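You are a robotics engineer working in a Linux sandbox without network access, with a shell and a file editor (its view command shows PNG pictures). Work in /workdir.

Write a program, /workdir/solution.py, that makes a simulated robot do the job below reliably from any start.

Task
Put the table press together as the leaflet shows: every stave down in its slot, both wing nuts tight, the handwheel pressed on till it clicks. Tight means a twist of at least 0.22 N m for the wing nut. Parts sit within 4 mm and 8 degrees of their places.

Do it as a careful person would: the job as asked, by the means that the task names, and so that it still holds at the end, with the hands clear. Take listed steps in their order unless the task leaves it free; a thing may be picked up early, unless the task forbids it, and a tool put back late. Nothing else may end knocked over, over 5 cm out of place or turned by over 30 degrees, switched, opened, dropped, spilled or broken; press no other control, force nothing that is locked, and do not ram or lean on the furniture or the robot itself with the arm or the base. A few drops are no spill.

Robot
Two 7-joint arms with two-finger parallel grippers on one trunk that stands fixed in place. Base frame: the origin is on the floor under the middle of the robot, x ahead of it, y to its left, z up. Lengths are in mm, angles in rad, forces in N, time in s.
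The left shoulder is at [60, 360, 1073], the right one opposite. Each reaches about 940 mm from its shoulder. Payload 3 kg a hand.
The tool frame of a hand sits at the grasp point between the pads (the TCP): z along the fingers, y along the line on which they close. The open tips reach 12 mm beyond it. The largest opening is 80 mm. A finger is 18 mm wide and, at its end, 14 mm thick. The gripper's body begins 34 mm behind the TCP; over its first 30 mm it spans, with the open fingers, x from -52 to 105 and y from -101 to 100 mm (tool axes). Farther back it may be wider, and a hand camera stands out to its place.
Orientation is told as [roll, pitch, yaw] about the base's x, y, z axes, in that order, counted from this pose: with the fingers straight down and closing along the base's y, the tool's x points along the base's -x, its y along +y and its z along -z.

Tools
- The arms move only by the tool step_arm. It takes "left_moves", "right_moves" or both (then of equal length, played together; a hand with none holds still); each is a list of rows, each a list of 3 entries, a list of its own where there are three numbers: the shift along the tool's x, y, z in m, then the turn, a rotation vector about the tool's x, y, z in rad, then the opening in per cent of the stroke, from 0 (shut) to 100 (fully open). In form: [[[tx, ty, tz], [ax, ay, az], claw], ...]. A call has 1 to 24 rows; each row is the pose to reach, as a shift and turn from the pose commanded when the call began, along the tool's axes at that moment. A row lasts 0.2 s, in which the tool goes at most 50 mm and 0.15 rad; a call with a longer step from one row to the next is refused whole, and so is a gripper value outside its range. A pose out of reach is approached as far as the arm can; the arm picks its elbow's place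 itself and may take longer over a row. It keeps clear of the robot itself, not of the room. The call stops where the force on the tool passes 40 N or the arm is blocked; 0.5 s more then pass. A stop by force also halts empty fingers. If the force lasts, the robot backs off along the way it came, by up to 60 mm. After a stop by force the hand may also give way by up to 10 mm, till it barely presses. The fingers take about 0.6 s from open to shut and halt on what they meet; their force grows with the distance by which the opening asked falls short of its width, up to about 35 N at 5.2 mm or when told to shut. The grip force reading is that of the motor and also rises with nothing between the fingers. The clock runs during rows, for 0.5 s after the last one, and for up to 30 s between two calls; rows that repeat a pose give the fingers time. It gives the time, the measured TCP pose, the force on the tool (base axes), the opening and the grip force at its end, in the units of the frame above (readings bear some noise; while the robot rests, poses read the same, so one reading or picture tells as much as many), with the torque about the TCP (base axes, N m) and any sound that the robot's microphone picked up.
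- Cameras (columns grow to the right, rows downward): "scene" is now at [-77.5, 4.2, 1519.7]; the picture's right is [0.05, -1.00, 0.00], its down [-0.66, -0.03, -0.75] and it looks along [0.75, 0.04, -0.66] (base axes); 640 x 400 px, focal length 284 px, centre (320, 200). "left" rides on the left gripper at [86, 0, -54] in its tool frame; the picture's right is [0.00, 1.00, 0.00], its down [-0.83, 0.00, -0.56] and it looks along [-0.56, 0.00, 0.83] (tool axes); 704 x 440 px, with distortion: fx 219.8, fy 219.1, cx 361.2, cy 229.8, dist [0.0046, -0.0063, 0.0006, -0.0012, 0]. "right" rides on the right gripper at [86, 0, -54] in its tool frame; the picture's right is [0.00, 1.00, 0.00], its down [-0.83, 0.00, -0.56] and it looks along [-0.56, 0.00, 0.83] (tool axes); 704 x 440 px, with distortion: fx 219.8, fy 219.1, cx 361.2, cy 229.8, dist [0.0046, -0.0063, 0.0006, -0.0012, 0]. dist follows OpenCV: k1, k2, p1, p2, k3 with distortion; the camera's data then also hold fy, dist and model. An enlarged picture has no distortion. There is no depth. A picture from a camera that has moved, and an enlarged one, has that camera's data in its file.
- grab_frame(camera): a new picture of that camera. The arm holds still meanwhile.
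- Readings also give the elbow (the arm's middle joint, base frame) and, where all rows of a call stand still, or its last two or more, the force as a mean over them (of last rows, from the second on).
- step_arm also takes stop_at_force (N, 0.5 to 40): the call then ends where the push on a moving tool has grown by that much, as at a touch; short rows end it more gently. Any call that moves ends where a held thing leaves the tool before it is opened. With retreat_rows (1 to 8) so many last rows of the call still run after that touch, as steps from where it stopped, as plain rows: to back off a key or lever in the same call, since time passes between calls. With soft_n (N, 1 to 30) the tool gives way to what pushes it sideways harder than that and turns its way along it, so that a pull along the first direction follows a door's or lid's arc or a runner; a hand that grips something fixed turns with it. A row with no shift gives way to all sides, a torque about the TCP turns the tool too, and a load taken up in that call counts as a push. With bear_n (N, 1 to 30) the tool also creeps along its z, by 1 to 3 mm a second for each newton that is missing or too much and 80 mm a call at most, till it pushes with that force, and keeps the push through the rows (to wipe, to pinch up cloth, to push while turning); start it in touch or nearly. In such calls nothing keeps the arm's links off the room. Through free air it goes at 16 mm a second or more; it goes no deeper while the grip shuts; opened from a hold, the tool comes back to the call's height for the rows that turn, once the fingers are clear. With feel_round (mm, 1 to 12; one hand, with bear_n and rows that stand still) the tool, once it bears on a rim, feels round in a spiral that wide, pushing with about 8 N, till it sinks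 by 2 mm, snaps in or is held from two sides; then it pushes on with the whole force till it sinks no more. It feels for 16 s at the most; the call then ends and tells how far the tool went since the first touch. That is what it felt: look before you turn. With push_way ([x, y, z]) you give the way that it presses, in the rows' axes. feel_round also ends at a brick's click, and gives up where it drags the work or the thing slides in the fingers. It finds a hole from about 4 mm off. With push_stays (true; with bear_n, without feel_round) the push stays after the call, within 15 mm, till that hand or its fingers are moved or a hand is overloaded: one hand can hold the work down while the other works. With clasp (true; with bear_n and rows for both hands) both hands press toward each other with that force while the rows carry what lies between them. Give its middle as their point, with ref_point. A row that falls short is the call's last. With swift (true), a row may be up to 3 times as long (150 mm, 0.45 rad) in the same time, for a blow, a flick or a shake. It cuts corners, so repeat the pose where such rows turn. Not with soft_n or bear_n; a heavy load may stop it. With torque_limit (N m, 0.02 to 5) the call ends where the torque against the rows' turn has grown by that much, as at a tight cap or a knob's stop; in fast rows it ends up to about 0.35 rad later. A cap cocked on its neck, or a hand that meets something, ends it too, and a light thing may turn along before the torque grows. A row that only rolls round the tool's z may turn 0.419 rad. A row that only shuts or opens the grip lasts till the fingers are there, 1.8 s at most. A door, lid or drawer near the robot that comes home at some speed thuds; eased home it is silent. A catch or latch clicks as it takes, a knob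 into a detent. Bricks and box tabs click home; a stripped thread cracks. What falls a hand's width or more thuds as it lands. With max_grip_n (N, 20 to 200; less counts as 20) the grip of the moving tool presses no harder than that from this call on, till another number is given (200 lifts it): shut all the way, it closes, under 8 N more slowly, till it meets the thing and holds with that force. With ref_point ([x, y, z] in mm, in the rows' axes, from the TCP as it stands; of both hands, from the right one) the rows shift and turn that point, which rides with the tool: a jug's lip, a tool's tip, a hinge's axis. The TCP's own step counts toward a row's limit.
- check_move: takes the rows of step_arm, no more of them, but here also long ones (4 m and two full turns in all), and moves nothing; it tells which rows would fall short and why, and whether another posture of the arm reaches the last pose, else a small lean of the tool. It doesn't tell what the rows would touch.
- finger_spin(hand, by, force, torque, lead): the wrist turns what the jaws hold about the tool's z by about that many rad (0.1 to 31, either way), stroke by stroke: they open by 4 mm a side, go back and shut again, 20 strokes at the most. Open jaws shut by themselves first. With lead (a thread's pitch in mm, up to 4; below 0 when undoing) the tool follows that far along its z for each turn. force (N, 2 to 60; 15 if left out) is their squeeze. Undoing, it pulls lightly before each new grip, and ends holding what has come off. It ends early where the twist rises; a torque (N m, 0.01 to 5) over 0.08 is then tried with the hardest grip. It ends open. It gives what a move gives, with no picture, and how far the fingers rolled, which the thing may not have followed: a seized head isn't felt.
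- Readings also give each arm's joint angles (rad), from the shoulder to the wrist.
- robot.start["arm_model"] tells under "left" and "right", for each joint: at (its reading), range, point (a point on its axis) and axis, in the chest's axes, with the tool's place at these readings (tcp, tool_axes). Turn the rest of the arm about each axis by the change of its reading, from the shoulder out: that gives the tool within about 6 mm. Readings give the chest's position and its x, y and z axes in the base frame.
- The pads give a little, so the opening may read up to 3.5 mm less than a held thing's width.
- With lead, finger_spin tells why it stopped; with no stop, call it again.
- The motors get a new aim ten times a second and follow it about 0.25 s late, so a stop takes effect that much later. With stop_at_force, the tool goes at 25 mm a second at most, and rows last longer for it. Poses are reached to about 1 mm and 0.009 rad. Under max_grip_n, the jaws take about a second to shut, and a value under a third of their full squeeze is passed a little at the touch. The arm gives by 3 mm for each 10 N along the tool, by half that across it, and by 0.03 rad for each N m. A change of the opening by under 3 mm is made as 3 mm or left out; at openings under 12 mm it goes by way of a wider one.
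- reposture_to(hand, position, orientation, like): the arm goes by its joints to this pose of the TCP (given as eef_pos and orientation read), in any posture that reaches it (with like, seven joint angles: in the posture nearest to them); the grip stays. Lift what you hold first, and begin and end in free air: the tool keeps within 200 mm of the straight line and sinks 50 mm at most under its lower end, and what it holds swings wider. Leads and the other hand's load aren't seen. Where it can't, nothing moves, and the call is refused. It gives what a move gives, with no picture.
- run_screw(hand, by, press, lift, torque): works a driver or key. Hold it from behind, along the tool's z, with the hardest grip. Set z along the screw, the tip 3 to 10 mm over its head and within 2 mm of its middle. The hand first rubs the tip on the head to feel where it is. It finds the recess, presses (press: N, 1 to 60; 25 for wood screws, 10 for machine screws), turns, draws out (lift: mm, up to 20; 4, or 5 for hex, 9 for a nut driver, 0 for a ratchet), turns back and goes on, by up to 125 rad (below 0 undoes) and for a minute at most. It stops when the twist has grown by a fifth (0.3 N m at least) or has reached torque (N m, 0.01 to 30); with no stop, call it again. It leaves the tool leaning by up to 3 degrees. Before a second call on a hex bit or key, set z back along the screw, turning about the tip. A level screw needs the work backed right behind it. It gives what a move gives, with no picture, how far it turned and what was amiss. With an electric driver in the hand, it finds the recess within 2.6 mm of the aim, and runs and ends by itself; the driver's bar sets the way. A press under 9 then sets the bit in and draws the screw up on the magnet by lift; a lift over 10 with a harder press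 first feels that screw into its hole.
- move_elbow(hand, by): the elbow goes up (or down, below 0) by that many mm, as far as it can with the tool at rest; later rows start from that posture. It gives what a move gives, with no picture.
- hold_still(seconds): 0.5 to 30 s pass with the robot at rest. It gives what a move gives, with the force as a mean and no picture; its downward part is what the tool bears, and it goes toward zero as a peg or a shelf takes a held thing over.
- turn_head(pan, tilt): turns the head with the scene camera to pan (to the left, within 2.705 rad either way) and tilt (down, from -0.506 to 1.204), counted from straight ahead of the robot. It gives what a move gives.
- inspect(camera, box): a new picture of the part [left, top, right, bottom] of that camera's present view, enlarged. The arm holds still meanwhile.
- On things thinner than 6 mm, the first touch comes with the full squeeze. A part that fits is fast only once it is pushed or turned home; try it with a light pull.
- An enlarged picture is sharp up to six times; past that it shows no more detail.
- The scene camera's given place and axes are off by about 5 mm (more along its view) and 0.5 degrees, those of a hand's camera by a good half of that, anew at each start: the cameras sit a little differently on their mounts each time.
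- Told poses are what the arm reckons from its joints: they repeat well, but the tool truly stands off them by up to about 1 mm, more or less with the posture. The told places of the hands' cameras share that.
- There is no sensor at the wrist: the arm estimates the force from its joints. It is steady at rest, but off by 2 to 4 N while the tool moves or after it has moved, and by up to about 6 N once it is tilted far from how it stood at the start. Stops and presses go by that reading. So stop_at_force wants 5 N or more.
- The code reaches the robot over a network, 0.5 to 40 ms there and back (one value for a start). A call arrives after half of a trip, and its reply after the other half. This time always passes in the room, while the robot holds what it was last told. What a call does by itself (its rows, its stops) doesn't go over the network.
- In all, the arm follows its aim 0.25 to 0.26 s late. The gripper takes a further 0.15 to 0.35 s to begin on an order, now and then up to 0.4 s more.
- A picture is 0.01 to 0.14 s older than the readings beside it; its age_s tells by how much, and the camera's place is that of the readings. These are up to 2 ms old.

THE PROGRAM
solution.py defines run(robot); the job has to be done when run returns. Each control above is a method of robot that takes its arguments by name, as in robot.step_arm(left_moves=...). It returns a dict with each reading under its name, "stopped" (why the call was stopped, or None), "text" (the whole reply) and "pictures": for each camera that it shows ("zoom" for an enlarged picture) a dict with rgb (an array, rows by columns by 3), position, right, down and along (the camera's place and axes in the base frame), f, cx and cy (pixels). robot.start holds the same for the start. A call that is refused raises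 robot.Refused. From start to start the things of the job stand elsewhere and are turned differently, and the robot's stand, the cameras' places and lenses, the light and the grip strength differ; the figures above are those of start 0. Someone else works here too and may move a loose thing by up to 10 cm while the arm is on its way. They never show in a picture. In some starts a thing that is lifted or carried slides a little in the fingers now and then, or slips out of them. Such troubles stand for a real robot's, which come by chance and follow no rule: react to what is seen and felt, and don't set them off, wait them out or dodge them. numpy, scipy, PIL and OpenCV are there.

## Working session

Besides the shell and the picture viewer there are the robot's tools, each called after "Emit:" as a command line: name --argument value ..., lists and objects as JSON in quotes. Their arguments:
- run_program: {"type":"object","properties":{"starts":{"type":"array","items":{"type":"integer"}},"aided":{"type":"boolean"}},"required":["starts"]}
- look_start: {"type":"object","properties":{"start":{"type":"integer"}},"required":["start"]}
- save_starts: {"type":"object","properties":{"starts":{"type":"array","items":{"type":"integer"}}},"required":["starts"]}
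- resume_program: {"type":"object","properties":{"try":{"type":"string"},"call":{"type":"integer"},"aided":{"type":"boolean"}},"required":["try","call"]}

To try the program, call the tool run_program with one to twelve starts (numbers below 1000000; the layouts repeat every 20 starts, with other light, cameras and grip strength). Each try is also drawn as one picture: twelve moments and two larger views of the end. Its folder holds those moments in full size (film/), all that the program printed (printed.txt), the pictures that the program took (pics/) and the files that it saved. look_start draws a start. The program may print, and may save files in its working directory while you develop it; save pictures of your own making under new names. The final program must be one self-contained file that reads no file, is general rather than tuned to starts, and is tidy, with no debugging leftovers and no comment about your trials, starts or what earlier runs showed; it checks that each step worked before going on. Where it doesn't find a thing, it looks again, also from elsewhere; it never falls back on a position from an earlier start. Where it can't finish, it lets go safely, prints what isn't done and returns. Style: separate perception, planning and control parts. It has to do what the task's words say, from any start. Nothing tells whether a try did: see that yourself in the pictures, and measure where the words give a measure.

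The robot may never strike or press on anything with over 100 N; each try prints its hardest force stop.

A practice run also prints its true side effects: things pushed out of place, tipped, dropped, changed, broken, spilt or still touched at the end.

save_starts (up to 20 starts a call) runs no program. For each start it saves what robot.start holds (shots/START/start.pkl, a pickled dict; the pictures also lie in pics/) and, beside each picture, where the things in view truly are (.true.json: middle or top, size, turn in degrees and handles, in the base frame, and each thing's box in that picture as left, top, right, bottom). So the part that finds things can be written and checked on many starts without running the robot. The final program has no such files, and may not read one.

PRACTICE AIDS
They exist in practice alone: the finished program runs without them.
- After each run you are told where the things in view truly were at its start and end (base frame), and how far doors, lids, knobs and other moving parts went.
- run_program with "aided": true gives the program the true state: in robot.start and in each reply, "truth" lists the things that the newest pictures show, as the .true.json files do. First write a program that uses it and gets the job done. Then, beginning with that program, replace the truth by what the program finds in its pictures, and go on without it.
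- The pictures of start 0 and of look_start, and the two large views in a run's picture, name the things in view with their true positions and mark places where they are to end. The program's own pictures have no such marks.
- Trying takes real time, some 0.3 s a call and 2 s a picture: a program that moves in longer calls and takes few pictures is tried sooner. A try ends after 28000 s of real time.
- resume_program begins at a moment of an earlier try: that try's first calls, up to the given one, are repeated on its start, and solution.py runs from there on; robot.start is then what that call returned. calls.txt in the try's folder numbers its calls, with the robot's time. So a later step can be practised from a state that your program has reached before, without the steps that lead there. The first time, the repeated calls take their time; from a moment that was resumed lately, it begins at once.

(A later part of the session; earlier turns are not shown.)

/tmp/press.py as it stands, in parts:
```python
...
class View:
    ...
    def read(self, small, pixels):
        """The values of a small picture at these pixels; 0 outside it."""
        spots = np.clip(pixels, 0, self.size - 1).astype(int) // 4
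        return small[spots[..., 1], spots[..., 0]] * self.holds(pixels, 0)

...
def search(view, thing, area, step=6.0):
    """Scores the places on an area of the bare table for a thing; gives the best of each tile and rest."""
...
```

View /tmp/e1.png

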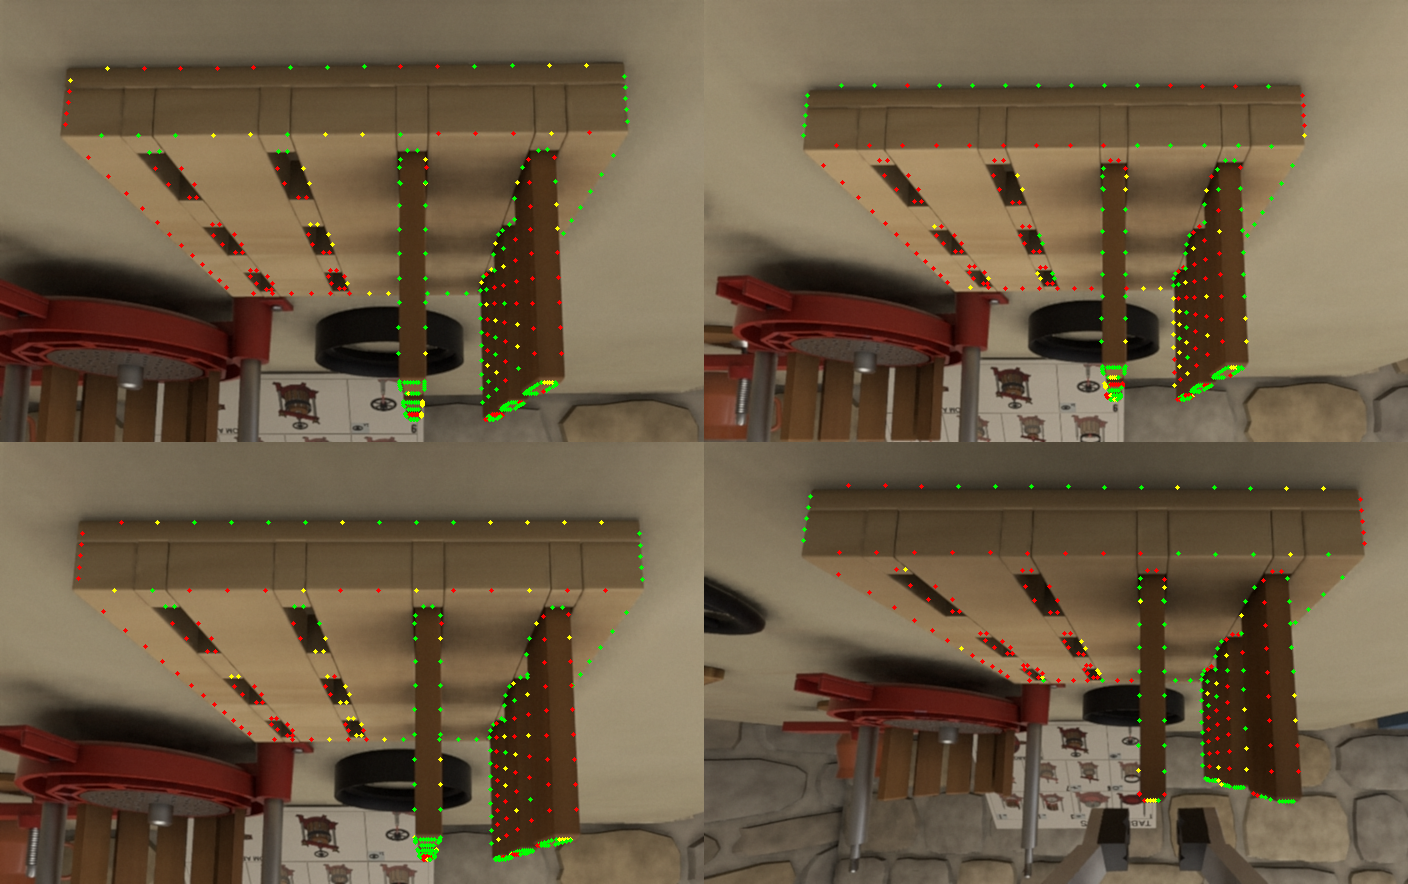

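```bash
cd /workdir; grep -n "misses" src/*.py; sed -n 209,560p src/c_planning.py
```

```text
src/a_geometry.py:437:    Its misses are the arms and tool poses with which a transfer of it has failed.
src/a_geometry.py:444:    misses: list = field(default_factory=list)
src/c_planning.py:390:                    for other, missed in thing.misses)
src/e_job.py:334:            transfer.thing.misses.append((transfer.side, transfer.start @ transfer.grip.tool))
@dataclass
class Grip:
    """A way to hold a part: the tool's pose in the part's frame, and the opening to approach with."""
    tool: np.ndarray
    opening: float
    width: float
    cost: float = 0.0


def tilts(most, step=5):
    return np.arange(-most, most + 1, step) * DEG


def over_tip(tip_height, tilt):
    """The TCP's height at which the lowest corner of the fingertips has this height."""
    return tip_height + 12 * math.cos(tilt) + 9 * abs(math.sin(tilt))


def axial_grips(tip_height, sink, most, opening, width):
    """Grips across a round part; when tilted, the fingertips' lower corner sinks by up to so much."""
    return [Grip(tool_pose((-back * math.sin(t), 0, over_tip(tip_height - sink * abs(math.sin(t)), t)), 0, t),
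                 opening, width, abs(t) / DEG / 5 + back / 2)
            for t in tilts(most) for back in (0, 7) if abs(t) > 32 * DEG or not back]


GRIPS = {
    STAVE: [Grip(tool_pose((-back * math.sin(t), 0, height), 0, t), 19, 9, abs(t) / DEG / 8 + back / 8 + cost)
            for t in tilts(60) for back in (0, 4) if abs(t) > 30 * DEG or not back
            for height, cost in ((77, 0), (85, 1.5), (94, 6))],
    PLATE: axial_grips(12.5, 0, 55, 32, 18),
    HOOP: [Grip(tool_pose((0, 72.5, over_tip(19.5, t)), flip, t), 17, 6.5, abs(t) / DEG / 3)
           for t in tilts(35) for flip in (0, math.pi)],
    HEAD: [Grip(tool_pose((0, 0, 88), yaw * DEG, t), 34, 14, abs(t) / DEG / 6 + 4 * math.sin(yaw * DEG) ** 2)
           for t in tilts(50) for yaw in range(0, 180, 15)],
    WASHER: axial_grips(-3, 5, 40, 38, 26) + [replace(g, cost=2 * g.cost + 8) for g in axial_grips(0.4, 0, 35, 38, 26)],
    NUT: axial_grips(2.5, 4, 35, 30, 18),
    WHEEL: axial_grips(13, 0, 45, 38, 26),
}
DRAGGING_GRIPS = {
    HEAD: [Grip(pose((0, y, 34), turn("y", roll * DEG)) @ tool_pose((0, 0, 0), 90 * DEG, t) @ upright(z=-back),
                46, 32 if roll else 28, abs(t) / DEG / 6 + abs(roll) / 10)
           for y in (-110, -80, 80, 110) for t in tilts(50, 10)
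           for roll, back in ((0, 2), (30, 6), (-30, 6), (36, 6), (-36, 6))],
}
# Where a toppled part can be pinched: a frame whose y is the line of closing, the width there, and a cost.
PINCHES = {
    STAVE: [(upright(z=z, yaw=yaw * DEG), width, (88 - z) / 8)
            for z in (88, 70, 50) for yaw, width in ((0, 9), (90, 25))],
    PLATE: [(upright(z=20), 18, 0)],
    HOOP: [(upright(0, 72.5, 27, yaw * DEG), 6.5, 0) for yaw in (0, 180)],
    HEAD: [(upright(z=88, yaw=yaw * DEG), 14, 0) for yaw in (0, 90)],
    WASHER: [(upright(z=2), 26, 0)],
    NUT: [(upright(z=8), 18, 0), (upright(z=15, yaw=90 * DEG), 45, 2), (pose((0, 0, 6), turn("x", 90 * DEG)), 13.5, 0)],
    WHEEL: [(upright(z=21), 26, 0)] + [(pose((0, 40, 6.2), turn("x", roll * DEG)), 10, 10) for roll in (30, 50, 62)],
}


@dataclass
class Goal:
    """The pose in which a part is let go, and the one in which it then comes to rest.

    It comes straight down from the height drop, may meet an edge of the holder from the height entry on,
    and is in once it is no higher than slack.  A leaning stave has a slot's mouth.
    """
    at: np.ndarray
    rest: np.ndarray
    holder: Thing = None
    drop: float = 40.0
    entry: float = 0.0
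    slack: float = 3.0
    cost: float = 0.0
    mouth: np.ndarray = None
    lean: float = 0.0

    def moved(self, change):
        return replace(self, at=change @ self.at, mouth=change @ self.mouth if self.lean else None)


def stave_goals(holder, seat):
    """Upright and home; or, for more reach, leaning with only its foot in the slot."""
    depth = RACK_TOP - RACK_FLOOR if holder.shape is RACK else RING_TOP - SLOT_FLOOR
    mouth = raised(seat, depth)
    goals = [Goal(at, seat, holder, 120, depth, 4) for at in spun(seat, 2)]
    for lean in np.outer((-1, 1), np.arange(9, 28, 3) * DEG).ravel():
        wedged = 0.22 * (29 - abs(lean) / DEG)
        aslant = raised(mouth @ pose((0, 0, -3), turn("x", -lean)), -wedged)
        entry = wedged + 3 * math.cos(lean) + STAVE_HALF[1] * abs(math.sin(lean))
        goals += [Goal(at, seat, holder, 100, entry, entry / 2, 4 + abs(lean) / DEG / 3, mouth, lean)
                  for at in spun(aslant, 2)]
    return goals


def goals_for(shape, base, place):
    """The ways to put a part into its place in the press."""
    seat = base.at @ place
    if shape is STAVE:
        return stave_goals(base, seat)
    above, drop, entry, slack = {
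        PLATE: (0, 60, RING_TOP - PLATE_FLOOR, 3.5), HOOP: (0, 60, HOOP_LEDGE, 3.5),
        HEAD: (0, 60, STUD_TOP - POST_SHOULDER, 3), WASHER: (5, 40, 10, 5),
        NUT: (THREAD_LENGTH, 30, 6, 4.2), WHEEL: (0, 45, WHEEL_SOCKET, WHEEL_SOCKET - 4)}[shape]
    return [Goal(raised(at, above), at, base, drop, entry, slack) for at in spun(seat, 2 if shape is HEAD else ROUND)]


def nudge_pose(room, side, tool, goal, care=1):
    """The pose and opening in which loosened fingers have stood a leaning stave upright in its slot."""
    local = inverse(goal.mouth) @ tool
    way, best = math.copysign(1, goal.lean), (None, 0, math.inf)
    for more in np.arange(0, 31, 3) * DEG:
        slant = abs(goal.lean) + more
        opening = 9 * math.cos(slant) + 24 * math.sin(slant) + 4.5
        rotation = turn("x", -way * more) @ local[:3, :3]
        tips = np.array([[x, math.copysign(opening / 2, way * rotation[1, 1]), 12] for x in (-9, 9)]) @ rotation.T
        tip = tips[tips[:, 2].argmin()]
        result = goal.mouth @ pose((local[0, 3], way * 4.5 - tip[1], 71 - tip[2]), rotation)
        cost = room.cost(side, column(result, 40) + between(side, tool, result, [0.5]), opening, care)
        if cost + more / DEG / 4 < best[2]:
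            best = result, opening, cost + more / DEG / 4
        if best[2] < 6 + more / DEG / 4:
            break
    return best


def cheapest(options, cost_of, floor_of, ceiling=math.inf):
    """The option of least cost, and that cost; floor_of gives a quick lower bound."""
    best = None, math.inf
    for option in sorted(options, key=floor_of):
        if floor_of(option) >= min(best[1], ceiling):
            break
        cost = cost_of(option)
        if cost < best[1]:
            best = option, cost
    return best


def best_goal(room, side, grip, goals, ceiling=math.inf):
    """The goal that an arm reaches best with a part in this grip, and its cost."""
    def cost_of(goal):
        tool = goal.at @ grip.tool
        if tool[2, 2] > -0.4 or goal.lean and (abs(grip.tool[1, 1]) < 0.9 or grip.tool[2, 3] < 75):
            return math.inf
        cost = goal.cost + room.cost(side, column(tool, goal.drop), grip.opening)
        return cost + nudge_pose(room, side, tool, goal)[2] if goal.lean and cost < math.inf else cost

    return cheapest(goals, cost_of, lambda goal: goal.cost + 1.5, ceiling)


@dataclass
class Transfer:
    """How one arm takes a part, from one of its like poses, to a goal: through the air or along the table."""
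    side: str
    thing: Thing
    start: np.ndarray
    grip: Grip
    goal: Goal
    goals: list
    cost: float
    dragged: bool = False
    frees: Thing = None

    def hindered_by(self, other):
        room, shape = Room([other]), self.thing.shape
        way = column(self.goal.at, self.goal.drop)
        way += [shifted(self.start, share * (self.goal.at - self.start)[:3, 3])
                for share in np.arange(1, 8) / 8 if self.dragged]
        tools = [at @ self.grip.tool for at in way + column(self.start, lift_of(self.thing))]
        return (min(room.clearance(self.side, tool, self.grip.opening) for tool in tools) < 2
                or min(room.gap_to(shape, at) for at in way) < 3 or not room.lets_rise(shape, self.start))


def lift_of(thing):
    return 115.0 if thing.shape is STAVE else 45.0


def like_poses(thing, at):
    return spun(at, ROUND if thing.shape is WHEEL else thing.shape.symmetry)


def distrust(thing, side, tool):
    """The extra cost of taking a part in a way that has failed before."""
    return 15 * sum(other == side and np.abs(np.diag(tool[:3, :3].T @ missed[:3, :3])).min() > 0.99
                    for other, missed in thing.misses)


def plan_transfer(things, sources, goals, ceiling=math.inf):
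    """The best part, arm and grip for one of the goals; sources are like parts with their poses, by preference."""
    rooms = {thing: Room(others(things, thing)) for thing, _ in sources}
    starts = [(thing, start, 3.0 * rank) for rank, (thing, at) in enumerate(sources) for start in like_poses(thing, at)
              if thing.holder or rooms[thing].lets_rise(thing.shape, at)]
    part, best = sources[0][0], None
    room = rooms[part] if len(sources) == 1 else Room(things)
    for grip, side in product(sorted(GRIPS[part.shape], key=lambda g: g.cost), SHOULDERS):
        if grip.cost + 2 >= ceiling:
            break
        reached = [start for start in starts if reach_left(side, start[1] @ grip.tool) >= 6]
        goal, placing = best_goal(room, side, grip, goals if reached else [], ceiling - grip.cost)
        if grip.cost + placing >= ceiling:
            continue

        def cost_of(start):
            tool = start[1] @ grip.tool
            rolling = abs(roll_of(side, tool) - roll_of(side, goal.at @ grip.tool))
            return (start[2] + rolling / 2 + distrust(start[0], side, tool)
                    + rooms[start[0]].cost(side, column(tool, lift_of(part)), grip.opening))

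        start, taking = cheapest(reached, cost_of, lambda start: start[2] + 1.5, ceiling - grip.cost - placing)
        if grip.cost + placing + taking < ceiling:
            ceiling = grip.cost + placing + taking
            best = Transfer(side, *start[:2], grip, goal, goals, ceiling - start[2])
    return best


def free_spots(things, thing):
    """Places on the table where a part may stay for a while, the handiest first."""
    base, room = things[0], Room(others(things, thing))
    probe = max(thing.shape, PLATE, key=lambda shape: shape.radius)
    spots = [level(base.at @ upright(x, y)) for x in np.arange(TABLE_FRONT + probe.radius + 12, 40, 20)
             for y in np.arange(-TABLE_SIDE / 2, TABLE_SIDE / 2, 20)]
    spots = [at for at in spots if min(room.gap_to(probe, raised(at, h)) for h in (0, 25)) > 18]
    spots.sort(key=lambda at: np.linalg.norm(at[:2, 3] - base.place[:2] + (170, 0)) - 4 * room.gap_to(probe, at))
    chosen = []
    for at in spots:
        if all(gap_between(at, other) > 60 for other in chosen):
            chosen.append(at)
    return chosen[:10]


def standing_places(things, thing):
    """Places where a part may stand for a while, each as a list of goals."""
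    if thing.shape is STAVE:
        rack = next(other for other in things if other.shape is RACK)
        room = Room([other for other in things if other.shape is STAVE])
        seats = [rack.at @ place for place in RACK_PLACES]
        return [stave_goals(rack, seat) for seat in seats if room.gap_to(STAVE, seat) > 2]
    return [[Goal(at, at) for at in like_poses(thing, spot @ upright(yaw=yaw))] for spot in free_spots(things, thing)
            for yaw in ((0, 0.6, -0.6, math.pi / 2) if thing.shape.symmetry == 2 else (0,))]


def righting_goals(things, thing):
    """Goals that leave a part upright; on the table, a squat one may be let go aslant and drop onto its foot."""
    spots = list(enumerate(free_spots(things, thing)[:5]))
    if thing.shape is STAVE:
        return sum(standing_places(things, thing), []) + [
            Goal(at, at, cost=25 + 2 * rank) for rank, spot in spots for at in spun(spot, 12)]
    goals, slants = [], tilts(72 if thing.shape is WHEEL else 36, 12)
    for (rank, spot), axis, slant in product(spots, "xy" if thing.shape.symmetry == 2 else "y", slants):
        aslant = thing.shape.lying(turn(axis, slant))
        goals += [Goal(at @ aslant, at, cost=2 * rank + abs(slant) / DEG / 3) for at in spun(spot, 12)]
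    return goals


def plan_relay(things, thing, goals, ceiling):
    """The first of two transfers that bring a part to a goal by way of a free place."""
    for place in standing_places(things, thing):
        first = plan_transfer(things, [(thing, thing.at)], place, EASY)
        if first and plan_transfer(things, [(thing, place[0].at)], goals, ceiling):
            return first
    return None


def pinch_frames(thing, at):
    """The like poses of a part that lies anyhow, each with the frame of a pinch from above, its width and a cost."""
    starts = like_poses(thing, at) + (like_poses(thing, at @ STAVE_FLIPPED) if thing.shape is STAVE else [])
    for start, (pinch, width, cost) in product(starts, PINCHES[thing.shape]):
        line = start[:3, :3] @ pinch[:3, 1]
        slope, along = abs(line[2]), unit(np.cross(line, UP))
        for across in [line] * int(slope < 0.55) + [np.cross(UP, along)] * int(0.1 < slope < 0.35):
            frame = pose((start @ pinch)[:3, 3], np.c_[along, across, np.cross(along, across)])
            lower_tip = abs(line @ frame[:3, 2]) * width / 2 if thing.shape is NUT else 0
            yield start, frame @ upright(z=-lower_tip), width, cost + 12 * slope


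def pinch_holds(room, thing, at):
    """The arms, grips and like poses by which a part can be pinched from above, however it lies.

    The costs bear a little chance, so that a second attempt isn't the same as the first.
    """
    alone, holds = Room([Thing(thing.shape, at)]), []
    for (start, frame, width, cost), side, tilt in product(pinch_frames(thing, at), SHOULDERS, tilts(45, 9)):
        best = None
        for depth, margin in ((2, 7), (4, 7), (4, 14), (8, 14)):
            tools = column(frame @ tool_pose((0, 0, over_tip(-depth, tilt)), 0, tilt), 45)
            taking = room.cost(side, tools, width + margin, 0 if thing.shape is NUT and depth == 2 else 1)
            if taking == math.inf or lowest_point(tools[0], width + margin, None) < TABLE - 1:
                break
            if min(alone.gap_to(hand_shape(round(width + margin)), tool) for tool in tools[::2]) > 1:
                taking += 4 + cost + abs(tilt) / DEG / 8 - depth / 2 + 4 * np.random.random()
                best = Grip(inverse(start) @ tools[0], width + margin, width, taking + distrust(thing, side, tools[0]))
        holds += [(side, best, start)] if best else []
    return holds


def pinch_transfers(things, thing, at, choices):
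    """Transfers of a toppled part from this pose: the best one for each of these lists of goals that allows one."""
    room = Room(others(things, thing))
    holds = pinch_holds(room, thing, at) if room.lets_rise(thing.shape, at) else []
    for goals in choices if holds else ():
        best, ceiling = None, math.inf
        for side, grip, start in sorted(holds, key=lambda hold: hold[1].cost):
            goal, cost = best_goal(room, side, grip, goals, ceiling - grip.cost)
            if grip.cost + cost < ceiling:
                ceiling = grip.cost + cost
                best = Transfer(side, thing, start, grip, goal, goals, ceiling)
        if best:
            yield best


def plan_pinch(things, thing, at, choices):
    return next(pinch_transfers(things, thing, at, choices), None)


def plan_rescue(things, thing, goals):
    """The next transfer for a toppled part: to its goal, onto its foot, or to where it lies more handily."""
    righting = righting_goals(things, thing)
    best = plan_pinch(things, thing, thing.at, [righting] if thing.shape is NUT else [goals, righting])
    if best or thing.shape not in ON_ITS_SIDE:
        return best
    flat = [[Goal(at, at) for at in like_poses(thing, spot @ upright(yaw=yaw * DEG) @ thing.shape.lying(lie))]
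            for spot, lie, yaw in product(free_spots(things, thing)[:5], ON_ITS_SIDE[thing.shape], range(0, 360, 45))]
    return next((relay for relay in pinch_transfers(things, thing, thing.at, flat)
                 if plan_pinch(things, thing, relay.goal.rest, [righting])), None)


def steps_toward(heading, length):
    return np.outer(np.linspace(0, length, length // 20 + 1), turn("z", heading * DEG)[:, 0])


def best_drag(room, thing, holds, shifts):
    """The transfer along these shifts by the best of the holds that is free to follow, and to rise from anywhere."""
    def cost_of(hold):
        side, grip, start = hold
        poses = [tool for shift in shifts for tool in column(shifted(start @ grip.tool, shift), 45)]
        return grip.cost + room.cost(side, poses, grip.opening)

    hold, cost = cheapest(holds, cost_of, lambda hold: hold[1].cost + 1.5)
    if not hold:
        return None
    side, grip, start = hold
    goal = Goal(shifted(start, shifts[-1]), shifted(thing.at, shifts[-1]))
    return Transfer(side, thing, start, grip, goal, [], cost, dragged=True)


def plan_drag(things, thing, goals):
    """A straight way along the table, in the fingers, to where a part can be picked up."""
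    def of_use(at):
        if thing.toppled:
            return room.gap_to(thing.shape, at) > 12 and plan_pinch(things, thing, at, [righting_goals(things, thing)])
        return plan_transfer(things, [(thing, at)], goals, EASY)

    room, grips = Room(others(things, thing)), GRIPS[thing.shape] + DRAGGING_GRIPS.get(thing.shape, [])
    holds = pinch_holds(room, thing, thing.at) if thing.toppled else [
        (side, grip, start) for side, grip, start in product(SHOULDERS, grips, like_poses(thing, thing.at))
```

```bash
cd /workdir; python3 - <<'E'
import glob,re,collections,numpy as np
S=collections.defaultdict(list)
for f in sorted(glob.glob('runs/0[2-4]*_start*/printed.txt')):
    L=open(f).read().split('\n')
    for i,l in enumerate(L):
        if ' plan ' in l and i+1<len(L):
            t=re.search(r'tilt (\d+)',l)
            for j in range(i+1,min(i+6,len(L))):
                m=re.search(r'see (.+?) d\[.* s=([\d.]+) n=(\d+)',L[j])
                if m:
                    if t: S[m.group(1)].append((float(m.group(2)),int(t.group(1)),f,L[j][:120]))
                    break
for k,v in S.items():
    s=np.array([a[0] for a in v]); print(k,len(v),np.percentile(s,[0,2,10,50]).round(2))
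v=S['rack']
for lo,hi in ((0,15),(15,30),(30,40),(40,48),(48,70)):
    s=np.array([a[0] for a in v if lo<=a[1]<hi]); print(lo,hi,len(s),np.percentile(s,[0,5,25,50]).round(2) if len(s) else '')
for a in sorted(v)[:25]: print(a)
E
```

```text
strainer plate 89 [0.38 0.71 0.88 0.95]
rack 802 [0.3  0.65 0.74 0.81]
hoop 75 [0.46 0.48 0.62 0.89]
press head 124 [0.15 0.32 0.46 0.86]
board 214 [0.67 0.77 0.8  0.85]
handwheel 82 [0.47 0.8  0.89 0.93]
stave 152 [0.6  0.74 0.84 0.91]
wing nut 32 [0.61 0.65 0.75 0.88]
washer 10 [0.81 0.82 0.84 0.86]
0 15 566 [0.3  0.75 0.79 0.81]
15 30 77 [0.68 0.73 0.78 0.81]
30 40 0 
40 48 5 [0.68 0.68 0.7  0.75]
48 70 153 [0.41 0.63 0.72 0.76]
(0.3, 10, 'runs/027_start10/printed.txt', '[90]   see rack d[ 3.1  2.1 -0.6]r[ 0. -0. -0.] s=0.30 n=619')
(0.41, 60, 'runs/027_start10/printed.txt', '[296]   see rack d[ 0.4 -7.1 -0.6]r[ 0.  -0.   0.4] s=0.41 n=391')
(0.45, 60, 'runs/027_start10/printed.txt', '[278]   see rack d[ 0.4 -7.6 -0.6]r[ 0.  -0.   0.2] s=0.45 n=390')
(0.45, 60, 'runs/027_start10/printed.txt', '[314]   see rack d[-0.1 -0.1 -0.1]r[-0.  -0.1 -0. ] s=0.45 n=390')
(0.46, 60, 'runs/027_start10/printed.txt', '[332]   see rack d[ 0.2  0.1 -0.1]r[ 0. -0.  0.] s=0.46 n=390')
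(0.57, 60, 'runs/030_start2/printed.txt', '[2936]   see rack d[ 2.   0.7 -0.1]r[-0. -0.  1.] s=0.57 n=314')
(0.6, 60, 'runs/026_start4/printed.txt', '[203]   see rack d[-2.2 -0.2 -0.9]r[ 0.1  0.  -0.1] s=0.60 n=321')
(0.61, 60, 'runs/030_start2/printed.txt', '[2846]   see rack d[ 0.5 -1.1  0.1]r[-0.1  0.  -0.1] s=0.61 n=276')
(0.62, 60, 'runs/027_start2/printed.txt', '[229]   see rack d[-4.7  0.9 -0.6]r[-0.2 -0.2 -0.4] s=0.62 n=398')
(0.63, 60, 'runs/027_start2/printed.txt', '[220]   see rack d[-4.7  0.9 -0.6]r[-0.2 -0.2 -0.4] s=0.63 n=398')
(0.63, 60, 'runs/027_start2/printed.txt', '[223]   see rack d[-4.8  0.9 -0.6]r[-0.2 -0.2 -0.4] s=0.63 n=398')
(0.63, 60, 'runs/027_start2/printed.txt', '[226]   see rack d[-4.8  0.9 -0.6]r[-0.2 -0.2 -0.4] s=0.63 n=398')
(0.64, 5, 'runs/030_start8/printed.txt', '[270]   see rack d[1.1 0.6 1.7]r[ 0.  -0.  -0.2] s=0.64 n=509')
(0.64, 60, 'runs/026_start4/printed.txt', '[231]   see rack d[-0.6 -0.4 -0.8]r[0.  0.  0.1] s=0.64 n=276')
(0.64, 60, 'runs/040_start126/printed.txt', '[280]   see rack d[-0.2 -0.5 -0.1]r[-0.   0.  -0.3] s=0.64 n=390')
(0.65, 10, 'runs/029_start19/printed.txt', '[131]   see rack d[-1.8  2.2  1.3]r[ 0.  -0.   0.2] s=0.65 n=505')
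(0.65, 60, 'runs/026_start2/printed.txt', '[197]   see rack d[-0.1  0.1 -0.4]r[-0.   0.   0.2] s=0.65 n=278')
(0.65, 60, 'runs/027_start10/printed.txt', '[244]   see rack d[0.6 0.8 0.9]r[ 0.   0.  -0.2] s=0.65 n=401')
(0.66, 60, 'runs/022_start0/printed.txt', '[194]   see rack d[-1.1 -0.3 -0.4]r[ 0.  0. -0.] s=0.66 n=294')
(0.66, 60, 'runs/026_start2/printed.txt', '[175]   see rack d[-0.3 -0.3 -0.5]r[-0.   0.  -0.1] s=0.66 n=332')
(0.66, 60, 'runs/027_start4/printed.txt', '[212]   see rack d[ 1.3 -0.2 -0.2]r[-0.   0.1  0. ] s=0.66 n=449')
(0.66, 60, 'runs/027_start4/printed.txt', '[215]   see rack d[ 1.4 -0.2 -0.1]r[-0.   0.1  0. ] s=0.66 n=449')
(0.66, 60, 'runs/027_start4/printed.txt', '[218]   see rack d[ 1.4 -0.1 -0.1]r[-0.   0.1  0.1] s=0.66 n=449')
(0.66, 60, 'runs/027_start4/printed.txt', '[221]   see rack d[ 1.4 -0.2 -0.1]r[-0.   0.1  0. ] s=0.66 n=449')
(0.67, 10, 'runs/037_start119/printed.txt', '[479]   see rack d[1.  0.7 0.2]r[ 0.   0.  -0.1] s=0.67 n=210')
```

```bash
cd /workdir; python3 - <<'E'
import glob,re,collections,numpy as np
S=collections.defaultdict(list)
for f in sorted(glob.glob('runs/0[2-4]*_start*/printed.txt')):
    L=open(f).read().split('\n')
    for i,l in enumerate(L):
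        if ' plan ' in l and i+1<len(L):
            t=re.search(r'tilt (\d+)',l)
            for j in range(i+1,min(i+6,len(L))):
                m=re.search(r'see (.+?) d\[.* s=([\d.]+) n=(\d+)',L[j])
                if m:
                    if t: S[m.group(1)].append((float(m.group(2)),int(t.group(1)),f[5:-12],L[j][:90],'|',L[j+1][:90]))
                    break
for k in ('press head','hoop','handwheel','strainer plate'):
    for a in sorted(S[k]):
        if a[0]<0.62: print(*a)
E
python3 dev/build.py dev stop=hoop; grep -n "STEPS" -A12 src/c_planning.py | head -30; grep -n "^STEPS" -A12 src/*.py
```

```text
0.15 10 027_start12 [430]   see press head d[ 6.   1.4 -0. ]r[-0.   0.  -0.3] s=0.15 n=132 | [435]   see rack d[-3.3  1.6 -0.3]r[ 0.  -0.1  0.1] s=0.77 n=93
0.17 30 037_start116 [525]   see press head d[ 0.2 -0.1 -0. ]r[ 0.  -0.  -0.1] s=0.17 n=127 | [526]   see press head d[22.3  0.1  0. ]r[ 0.  -0.  -3.6] s=0.28 n=163
0.3 40 030_start8 [781]   see press head d[ 8.4 -2.1 -0. ]r[-0.   0.  -1.7] s=0.30 n=167 | [787]   see rack d[1.2 4.2 0.6]r[ 0.  -0.  -0.7] s=0.44 n=189
0.35 40 030_start8 [1005]   see press head d[10.3  5.7  0. ]r[-0.   0.   4.6] s=0.35 n=164 | [1011]   see rack d[1.1 4.2 0.6]r[ 0.  -0.  -0.7] s=0.44 n=189
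0.35 40 030_start8 [981]   see press head d[12.7  2.3 -0. ]r[-0.   0.   0.2] s=0.35 n=167 | [987]   see rack d[2.1 3.2 0.6]r[ 0. -0. -1.] s=0.52 n=189
0.36 40 030_start8 [1160]   see press head d[12.1  4.2 -0. ]r[-0.   0.   3.7] s=0.36 n=167 | [1166]   see rack d[1.3 3.2 0.4]r[-0.  -0.  -0.9] s=0.44 n=189
0.37 40 030_start8 [1027]   see press head d[10.9  0.4 -0. ]r[-0.  -0.  -0.3] s=0.37 n=167 | [1033]   see rack d[1.4 3.4 0.4]r[-0.  -0.  -0.8] s=0.46 n=189
0.38 40 030_start8 [847]   see press head d[12.6  2.3  0. ]r[0.  0.  0.1] s=0.38 n=167 | [853]   see rack d[1.3 3.7 0.6]r[ 0.  -0.  -1.5] s=0.47 n=189
0.39 40 030_start8 [770]   see press head d[13.6  2.9 -0. ]r[-0.   0.   0.3] s=0.39 n=168 | [776]   see rack d[1.1 3.6 0.6]r[ 0.1 -0.  -1.5] s=0.44 n=189
0.43 40 030_start8 [904]   see press head d[13.9  2.9 -0. ]r[ 0.  -0.   1.8] s=0.43 n=168 | [910]   see rack d[1.2 4.2 0.6]r[ 0.  -0.  -0.7] s=0.43 n=189
0.43 45 030_start8 [1048]   see press head d[9.5 4.9 0.1]r[-0.  0.  1.] s=0.43 n=153 | [1053]   see rack d[1.1 4.2 0.6]r[ 0.  -0.1 -0.6] s=0.43 n=189
0.45 40 030_start8 [1016]   see press head d[11.9  4.7  0.1]r[0.  0.  0.7] s=0.45 n=167 | [1022]   see rack d[1.3 3.6 0.4]r[-0.  -0.  -0.9] s=0.48 n=189
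0.46 40 030_start8 [1058]   see press head d[13.5  3.6 -0. ]r[0.  0.  2.2] s=0.46 n=168 | [1064]   see rack d[1.2 4.2 0.6]r[ 0.  -0.  -0.7] s=0.43 n=189
0.47 40 030_start8 [1138]   see press head d[13.5  3.2  0. ]r[-0.   0.   1.1] s=0.47 n=168 | [1144]   see rack d[1.3 3.4 0.4]r[-0.  -0.  -0.8] s=0.46 n=189
0.47 40 030_start8 [893]   see press head d[13.2  3.3  0. ]r[-0.  0.  2.] s=0.47 n=168 | [899]   see rack d[1.1 4.2 0.6]r[ 0.  -0.  -0.6] s=0.44 n=189
0.47 40 030_start8 [915]   see press head d[13.5  3.4  0. ]r[-0.   0.   1.6] s=0.47 n=167 | [921]   see rack d[1.1 4.2 0.6]r[ 0.  -0.  -0.8] s=0.43 n=189
0.47 45 030_start8 [1171]   see press head d[11.2  3.1  0. ]r[-0.   0.   1.8] s=0.47 n=163 | [1177]   see rack d[1.1 4.2 0.6]r[ 0.  -0.  -0.7] s=0.44 n=189
0.48 40 030_start8 [1124]   see press head d[11.8  3.6  0. ]r[-0.   0.   1.1] s=0.48 n=167 | [1130]   see rack d[1.5 3.4 0.5]r[-0.  -0.  -0.6] s=0.47 n=189
0.48 40 030_start8 [803]   see press head d[12.8  3.5  0. ]r[0.  0.  1.1] s=0.48 n=168 | [809]   see rack d[1.4 3.2 0.5]r[ 0.  -0.  -1.2] s=0.44 n=189
0.49 40 030_start8 [1182]   see press head d[12.   3.8  0.1]r[-0.   0.   0.9] s=0.49 n=165 | [1188]   see rack d[1.6 3.4 0.5]r[-0.  -0.  -0.7] s=0.48 n=189
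0.49 40 030_start8 [759]   see press head d[13.6  3.   0. ]r[0.  0.  1.2] s=0.49 n=168 | [765]   see rack d[1.3 3.8 0.6]r[ 0.  -0.  -1.4] s=0.47 n=189
0.49 40 030_start8 [825]   see press head d[12.3  4.9  0. ]r[-0.   0.   1.2] s=0.49 n=167 | [831]   see rack d[1.6 3.5 0.5]r[-0.  -0.  -0.6] s=0.48 n=189
0.49 40 030_start8 [926]   see press head d[12.8  3.4  0. ]r[-0.   0.   1.1] s=0.49 n=168 | [932]   see rack d[2.1 3.3 0.6]r[ 0. -0. -1.] s=0.51 n=189
0.5 40 030_start8 [1149]   see press head d[11.7  0.5  0. ]r[0. 0. 1.] s=0.50 n=166 | [1155]   see rack d[1.2 3.8 0.6]r[ 0.  -0.  -1.4] s=0.46 n=189
0.5 40 030_start8 [792]   see press head d[13.9  3.3  0. ]r[-0.   0.   1.1] s=0.50 n=168 | [798]   see rack d[2.1 3.3 0.6]r[ 0.   0.  -1.1] s=0.52 n=189
0.5 40 030_start8 [871]   see press head d[13.7  3.1  0. ]r[-0.   0.   1.2] s=0.50 n=168 | [877]   see rack d[2.1 3.3 0.6]r[ 0. -0. -1.] s=0.52 n=189
0.5 40 030_start8 [937]   see press head d[13.3  2.6  0. ]r[-0.   0.   1.1] s=0.50 n=168 | [943]   see rack d[1.1 4.2 0.6]r[ 0.  -0.  -0.6] s=0.45 n=189
0.5 45 030_start8 [737]   see press head d[ 9.8  5.5 -0. ]r[-0.  0.  2.] s=0.50 n=161 | [743]   see rack d[1.3 3.3 0.5]r[-0.  -0.  -0.9] s=0.46 n=189
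0.51 40 030_start8 [1038]   see press head d[13.1  3.   0. ]r[-0.  0.  1.] s=0.51 n=168 | [1044]   see rack d[2.1 3.3 0.5]r[ 0.  0. -1.] s=0.51 n=189
0.52 40 030_start8 [1069]   see press head d[13.1  2.9  0.1]r[0.  0.  1.1] s=0.52 n=168 | [1075]   see rack d[1.2 3.3 0.4]r[-0.  -0.  -0.6] s=0.46 n=189
0.52 40 030_start8 [1113]   see press head d[11.4  3.6  0. ]r[-0.   0.   1.2] s=0.52 n=167 | [1119]   see rack d[1.1 4.1 0.6]r[ 0.  -0.1 -0.8] s=0.44 n=189
0.52 40 030_start8 [882]   see press head d[12.5  3.4  0.1]r[-0.   0.   1.1] s=0.52 n=168 | [888]   see rack d[1.2 4.1 0.6]r[ 0.  -0.  -0.8] s=0.44 n=189
0.52 40 030_start8 [948]   see press head d[11.5  4.2  0.1]r[0.  0.  1.5] s=0.52 n=167 | [954]   see rack d[1.  4.2 0.6]r[ 0.  -0.1 -0.7] s=0.44 n=189
0.53 40 030_start8 [1080]   see press head d[11.2  3.7  0.1]r[-0.  0.  2.] s=0.53 n=167 | [1086]   see rack d[1.2 3.7 0.6]r[ 0.  -0.  -1.4] s=0.47 n=189
0.53 40 030_start8 [1091]   see press head d[13.2  3.1  0. ]r[0.  0.  1.1] s=0.53 n=167 | [1097]   see rack d[1.5 3.5 0.5]r[-0.  -0.  -0.7] s=0.49 n=189
0.53 40 030_start8 [814]   see press head d[13.8  2.8  0. ]r[-0.   0.   1.3] s=0.53 n=168 | [820]   see rack d[1.2 3.8 0.6]r[ 0.  -0.  -1.5] s=0.48 n=189
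0.53 40 030_start8 [836]   see press head d[12.9  2.8 -0. ]r[0. 0. 1.] s=0.53 n=168 | [842]   see rack d[2.1 3.2 0.6]r[ 0.  0. -1.] s=0.50 n=189
0.53 40 030_start8 [970]   see press head d[12.1  4.1  0.1]r[0. 0. 1.] s=0.53 n=167 | [976]   see rack d[1.3 3.6 0.4]r[-0.  -0.  -0.9] s=0.47 n=189
0.54 40 030_start8 [1102]   see press head d[12.3  4.2  0. ]r[-0.   0.   1.1] s=0.54 n=168 | [1108]   see rack d[2.2 3.1 0.5]r[ 0. -0. -1.] s=0.52 n=189
0.54 40 030_start8 [748]   see press head d[12.5  3.6  0. ]r[-0.   0.   1.1] s=0.54 n=167 | [754]   see rack d[1.2 3.8 0.6]r[ 0.  -0.  -1.4] s=0.47 n=189
0.54 40 030_start8 [959]   see press head d[12.7  3.4  0. ]r[-0.   0.   1.1] s=0.54 n=167 | [965]   see rack d[1.2 3.9 0.6]r[ 0.  -0.  -1.4] s=0.48 n=189
0.55 40 030_start8 [992]   see press head d[12.4  3.   0. ]r[-0.   0.   1.4] s=0.55 n=167 | [992] SETBACK the press head keeps getting away
0.57 40 030_start8 [858]   see press head d[13.   4.5  0. ]r[0.  0.  1.7] s=0.57 n=168 | [858] SETBACK the press head keeps getting away
0.61 40 028_start12 [54]   see press head d[-2.6  0.3  0.3]r[ 0.  -0.  -0.1] s=0.61 n=155 | [58]   shut w= 13.8 F [ 0.5 -0.6  0.3]
0.46 0 027_start8 [370]   see hoop d[-0.5 -0.  -0.1]r[ 0. -0. -0.] s=0.46 n=129 | [375]   see rack d[-1.   3.9  0. ]r[-0.  -0.  -0.8] s=0.61 n=93
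0.48 0 027_start9 [353]   see hoop d[ 0.7  0.3 -0.1]r[-0. -0.  0.] s=0.48 n=129 | [358]   see rack d[ 1.8 -1.7  0.3]r[ 0.  -0.  -0.2] s=0.92 n=77
0.48 0 029_start15 [407]   see hoop d[-2.2  0.6 -0.2]r[-0.  0.  0.] s=0.48 n=129 | [412]   see rack d[-0.1  0.3 -0.1]r[-0.1  0.  -0.2] s=0.95 n=189
0.48 0 031_start108 [394]   see hoop d[-3.  -0.1 -0.2]r[ 0.  0. -0.] s=0.48 n=129 | [395]   see hoop d[-2.8 -0.2 -0.1]r[ 0. -0. -0.] s=0.49 n=129
0.54 0 031_start103 [398]   see hoop d[ 1.   0.5 -0.3]r[-0. -0.  0.] s=0.54 n=130 | [399]   see hoop d[ 0.9  0.1 -0.7]r[0. 0. 0.] s=0.86 n=130
0.58 0 031_start107 [391]   see hoop d[ 0.4 -0.1 -0.5]r[-0.  0.  0.] s=0.58 n=129 | [393]   see hoop d[ 0.4  0.1 -0.8]r[-0.   0.1 -0. ] s=0.96 n=118
0.59 10 029_start19 [487]   see hoop d[-0.6 -3.7  0.2]r[ 0. -0.  0.] s=0.59 n=126 | [487] plan left hoop at [842.5 103.2] h33 tilt 10 lean 0 cost 13 0s
0.6 0 031_start108 [404]   see hoop d[ 0.9 -0.3 -0.5]r[ 0.  0. -0.] s=0.60 n=129 | [406]   see hoop d[ 0.1  0.5 -1.2]r[0.  0.1 0. ] s=0.85 n=118
0.47 10 041_start117 [807]   see handwheel d[11.  -2.1 -0.2]r[ -0.   -0.  -17.2] s=0.47 n=140 | [808]   see handwheel d[13.5 -2.6 -0.1]r[  0.   0. -12.] s=0.94 n=140
0.38 0 031_start106 [120]   see strainer plate d[ 4.   3.1 -0. ]r[-0. -0. -0.] s=0.38 n=100 | [121]   see strainer plate d[15.9 -0.3 -0.2]r[-0.  0.  0.] s=0.95 n=100
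src/a_geometry.py:421:STEPS = [
src/a_geometry.py-422-    ("the strainer plate", PLATE, upright(z=PLATE_FLOOR)),
src/a_geometry.py-423-    *((f"the stave at {bearing} degrees", STAVE, slot_place(bearing))
src/a_geometry.py-424-      for bearing in (0, 30, -30, 60, -60, -90, 90, 120, -120, 150, -150, 180)),
src/a_geometry.py-425-    ("the hoop", HOOP, upright(z=STAVE_TOP - HOOP_LEDGE)),
src/a_geometry.py-426-    ("the press head", HEAD, upright(z=POST_SHOULDER - BEAM_LOW)),
src/a_geometry.py-427-    *((f"the {side} washer", WASHER, upright(0, y, BEAM_TOP)) for side, y in SIDES),
src/a_geometry.py-428-    *((f"the {side} wing nut", NUT, upright(0, y, BEAM_TOP + WASHER_HEIGHT)) for side, y in SIDES),
src/a_geometry.py-429-    ("the handwheel", WHEEL, upright(z=POST_SHOULDER - BEAM_LOW + SPINDLE_TOP - WHEEL_SOCKET)),
src/a_geometry.py-430-]
src/a_geometry.py-431-
src/a_geometry.py-432-
src/a_geometry.py-433-@dataclass(eq=False)
```

Emit:
run_program --starts '[435]'

```text
start 435: the program ran to its end; ended at 646 s after 403 calls; force stops 0; side effects: none; picture: runs/050_start435/film.png
truly, at the start (base frame, mm): strainer plate middle [688.0, 507.0, 754.0], turned -101.0 degrees; hoop middle [884.0, 303.0, 755.0], turned -124.0 degrees; press head middle [898.0, -148.0, 797.0], turned -95.0 degrees; stave middle [618.0, 393.0, 798.0], turned -94.0 degrees; stave middle [615.0, 348.0, 798.0], turned -94.0 degrees; stave middle [611.0, 302.0, 798.0], turned -94.0 degrees; stave middle [608.0, 256.0, 798.0], turned -94.0 degrees; stave middle [664.0, 390.0, 798.0], turned -94.0 degrees; stave middle [661.0, 344.0, 798.0], turned -94.0 degrees; stave middle [657.0, 298.0, 798.0], turned -94.0 degrees; stave middle [654.0, 253.0, 798.0], turned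 -94.0 degrees; stave middle [710.0, 387.0, 798.0], turned -94.0 degrees; stave middle [706.0, 341.0, 798.0], turned -94.0 degrees; stave middle [703.0, 295.0, 798.0], turned -94.0 degrees; stave middle [700.0, 249.0, 798.0], turned -94.0 degrees; washer middle [641.0, -140.0, 762.0], turned -75.0 degrees
truly, at the end (base frame, mm): strainer plate middle [790.0, 100.0, 797.0], turned -100.0 degrees; hoop middle [884.0, 303.0, 755.0], turned -124.0 degrees; press head middle [898.0, -148.0, 797.0], turned -95.0 degrees; stave middle [727.0, 100.0, 825.0], turned -180.0 degrees; stave middle [790.0, 163.0, 825.0], turned -90.0 degrees; stave middle [790.0, 37.0, 825.0], turned -90.0 degrees; stave middle [821.0, 46.0, 825.0], turned -60.0 degrees; stave middle [736.0, 69.0, 825.0], turned -150.0 degrees; stave middle [736.0, 132.0, 825.0], turned -30.0 degrees; stave middle [821.0, 154.0, 825.0], turned -120.0 degrees; stave middle [844.0, 131.0, 825.0], turned -149.0 degrees; stave middle [758.0, 46.0, 825.0], turned 60.0 degrees; stave middle [759.0, 154.0, 825.0], turned 120.0 degrees; stave middle [844.0, 69.0, 825.0], turned 150.0 degrees; stave middle [853.0, 100.0, 825.0], turned 180.0 degrees; washer middle [641.0, -140.0, 762.0], turned -75.0 degrees
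................................................................................................................................................................................................................................................................................................................................................................................................................................................................................................................................................................................................................................................................................................................................................................................................................................................................................................................................................................................................................................................................................................................................................................................................................................................................................................................................................................................................................................................................................................................................................................................................................................................................................................................................................................................................................................................................................................................................................................................................................................................................................................................................................................................................................................................................................................................................................................................................................................................................................................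...................................................................................................
```

```bash
cd /workdir; grep -n "===\|plan \|see rack\|find\|SETBACK" runs/050_start435/printed.txt | sed -n 30,110p | cut -c1-150
```

```text
86:[166]   see rack d[-0.5  0.6 -0.3]r[ 0.  -0.1  0.1] s=0.82 n=500
87:[168]   see rack d[0.9 0.6 0.4]r[ 0.  -0.   0.1] s=0.82 n=453
99:[199] === 6 the stave at -90 degrees clock=309.6 real=374
100:[199] plan right stave at [609.7 299.7] h77 tilt 60 lean 0 cost 34 36s
102:[206]   see rack d[2.6 0.7 0.5]r[ 0.  -0.  -0.5] s=0.75 n=485
103:[208]   see rack d[0.1 0.1 0.1]r[-0. -0. -0.] s=0.81 n=382
111:[227] === 7 the stave at 90 degrees clock=380.8 real=468
112:[227] plan left stave at [615.5 346.6] h77 tilt 50 lean 9 cost 37 17s
114:[234]   see rack d[ 0.8 -1.   1.4]r[0.  0.  0.4] s=0.58 n=354
115:[236]   see rack d[-0.6 -0.   0.2]r[-0.1  0.   0. ] s=0.59 n=261
123:[256] === 8 the stave at 120 degrees clock=440.8 real=542
124:[256] plan left stave at [707.9 339.1] h77 tilt 5 lean 0 cost 11 1s
126:[262]   see rack d[-2.7 -0.5 -0.2]r[-0.   0.   0.1] s=0.79 n=345
127:[264]   see rack d[-0.3  0.5 -0.6]r[-0. -0.  0.] s=0.77 n=328
135:[283] === 9 the stave at -120 degrees clock=481.1 real=590
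136:[283] plan left stave at [708.1 384.7] h77 tilt 5 lean 0 cost 10 1s
137:[286]   see rack d[ 0.1  0.3 -0.1]r[-0.  -0.   0.1] s=0.79 n=298
138:[288]   see rack d[ 0.   0.7 -0.3]r[-0. -0.  0.] s=0.81 n=255
150:[319] === 10 the stave at 150 degrees clock=534.4 real=652
151:[319] plan left stave at [659.4 342.1] h77 tilt 0 lean 0 cost 11 0s
152:[323]   see rack d[-0.3  0.3 -0.1]r[-0. -0. -0.] s=0.82 n=284
153:[325]   see rack d[-0.2  0.1 -0.4]r[ 0. -0. -0.] s=0.78 n=294
165:[355] === 11 the stave at -150 degrees clock=585.1 real=707
166:[355] plan left stave at [662.1 388.4] h77 tilt 0 lean 0 cost 6 0s
167:[358]   see rack d[0.4 0.2 0.1]r[-0.  -0.   0.1] s=0.86 n=228
168:[360]   see rack d[-0.1 -0.2 -0.2]r[ 0.  -0.  -0.1] s=0.88 n=223
176:[379] === 12 the stave at 180 degrees clock=615.4 real=743
177:[379] plan left stave at [616.5 391.5] h77 tilt 0 lean 0 cost 6 0s
178:[382]   see rack d[0.  0.1 0. ]r[ 0. -0. -0.] s=0.89 n=203
179:[384]   see rack d[ 0.   0.2 -0.3]r[-0.  -0.1  0.1] s=0.92 n=189
188:[403] end clock=645.6 real=776 cpu=186 {'match': 50, 'find': 32, 'route': 2, 'plan': 79}
```

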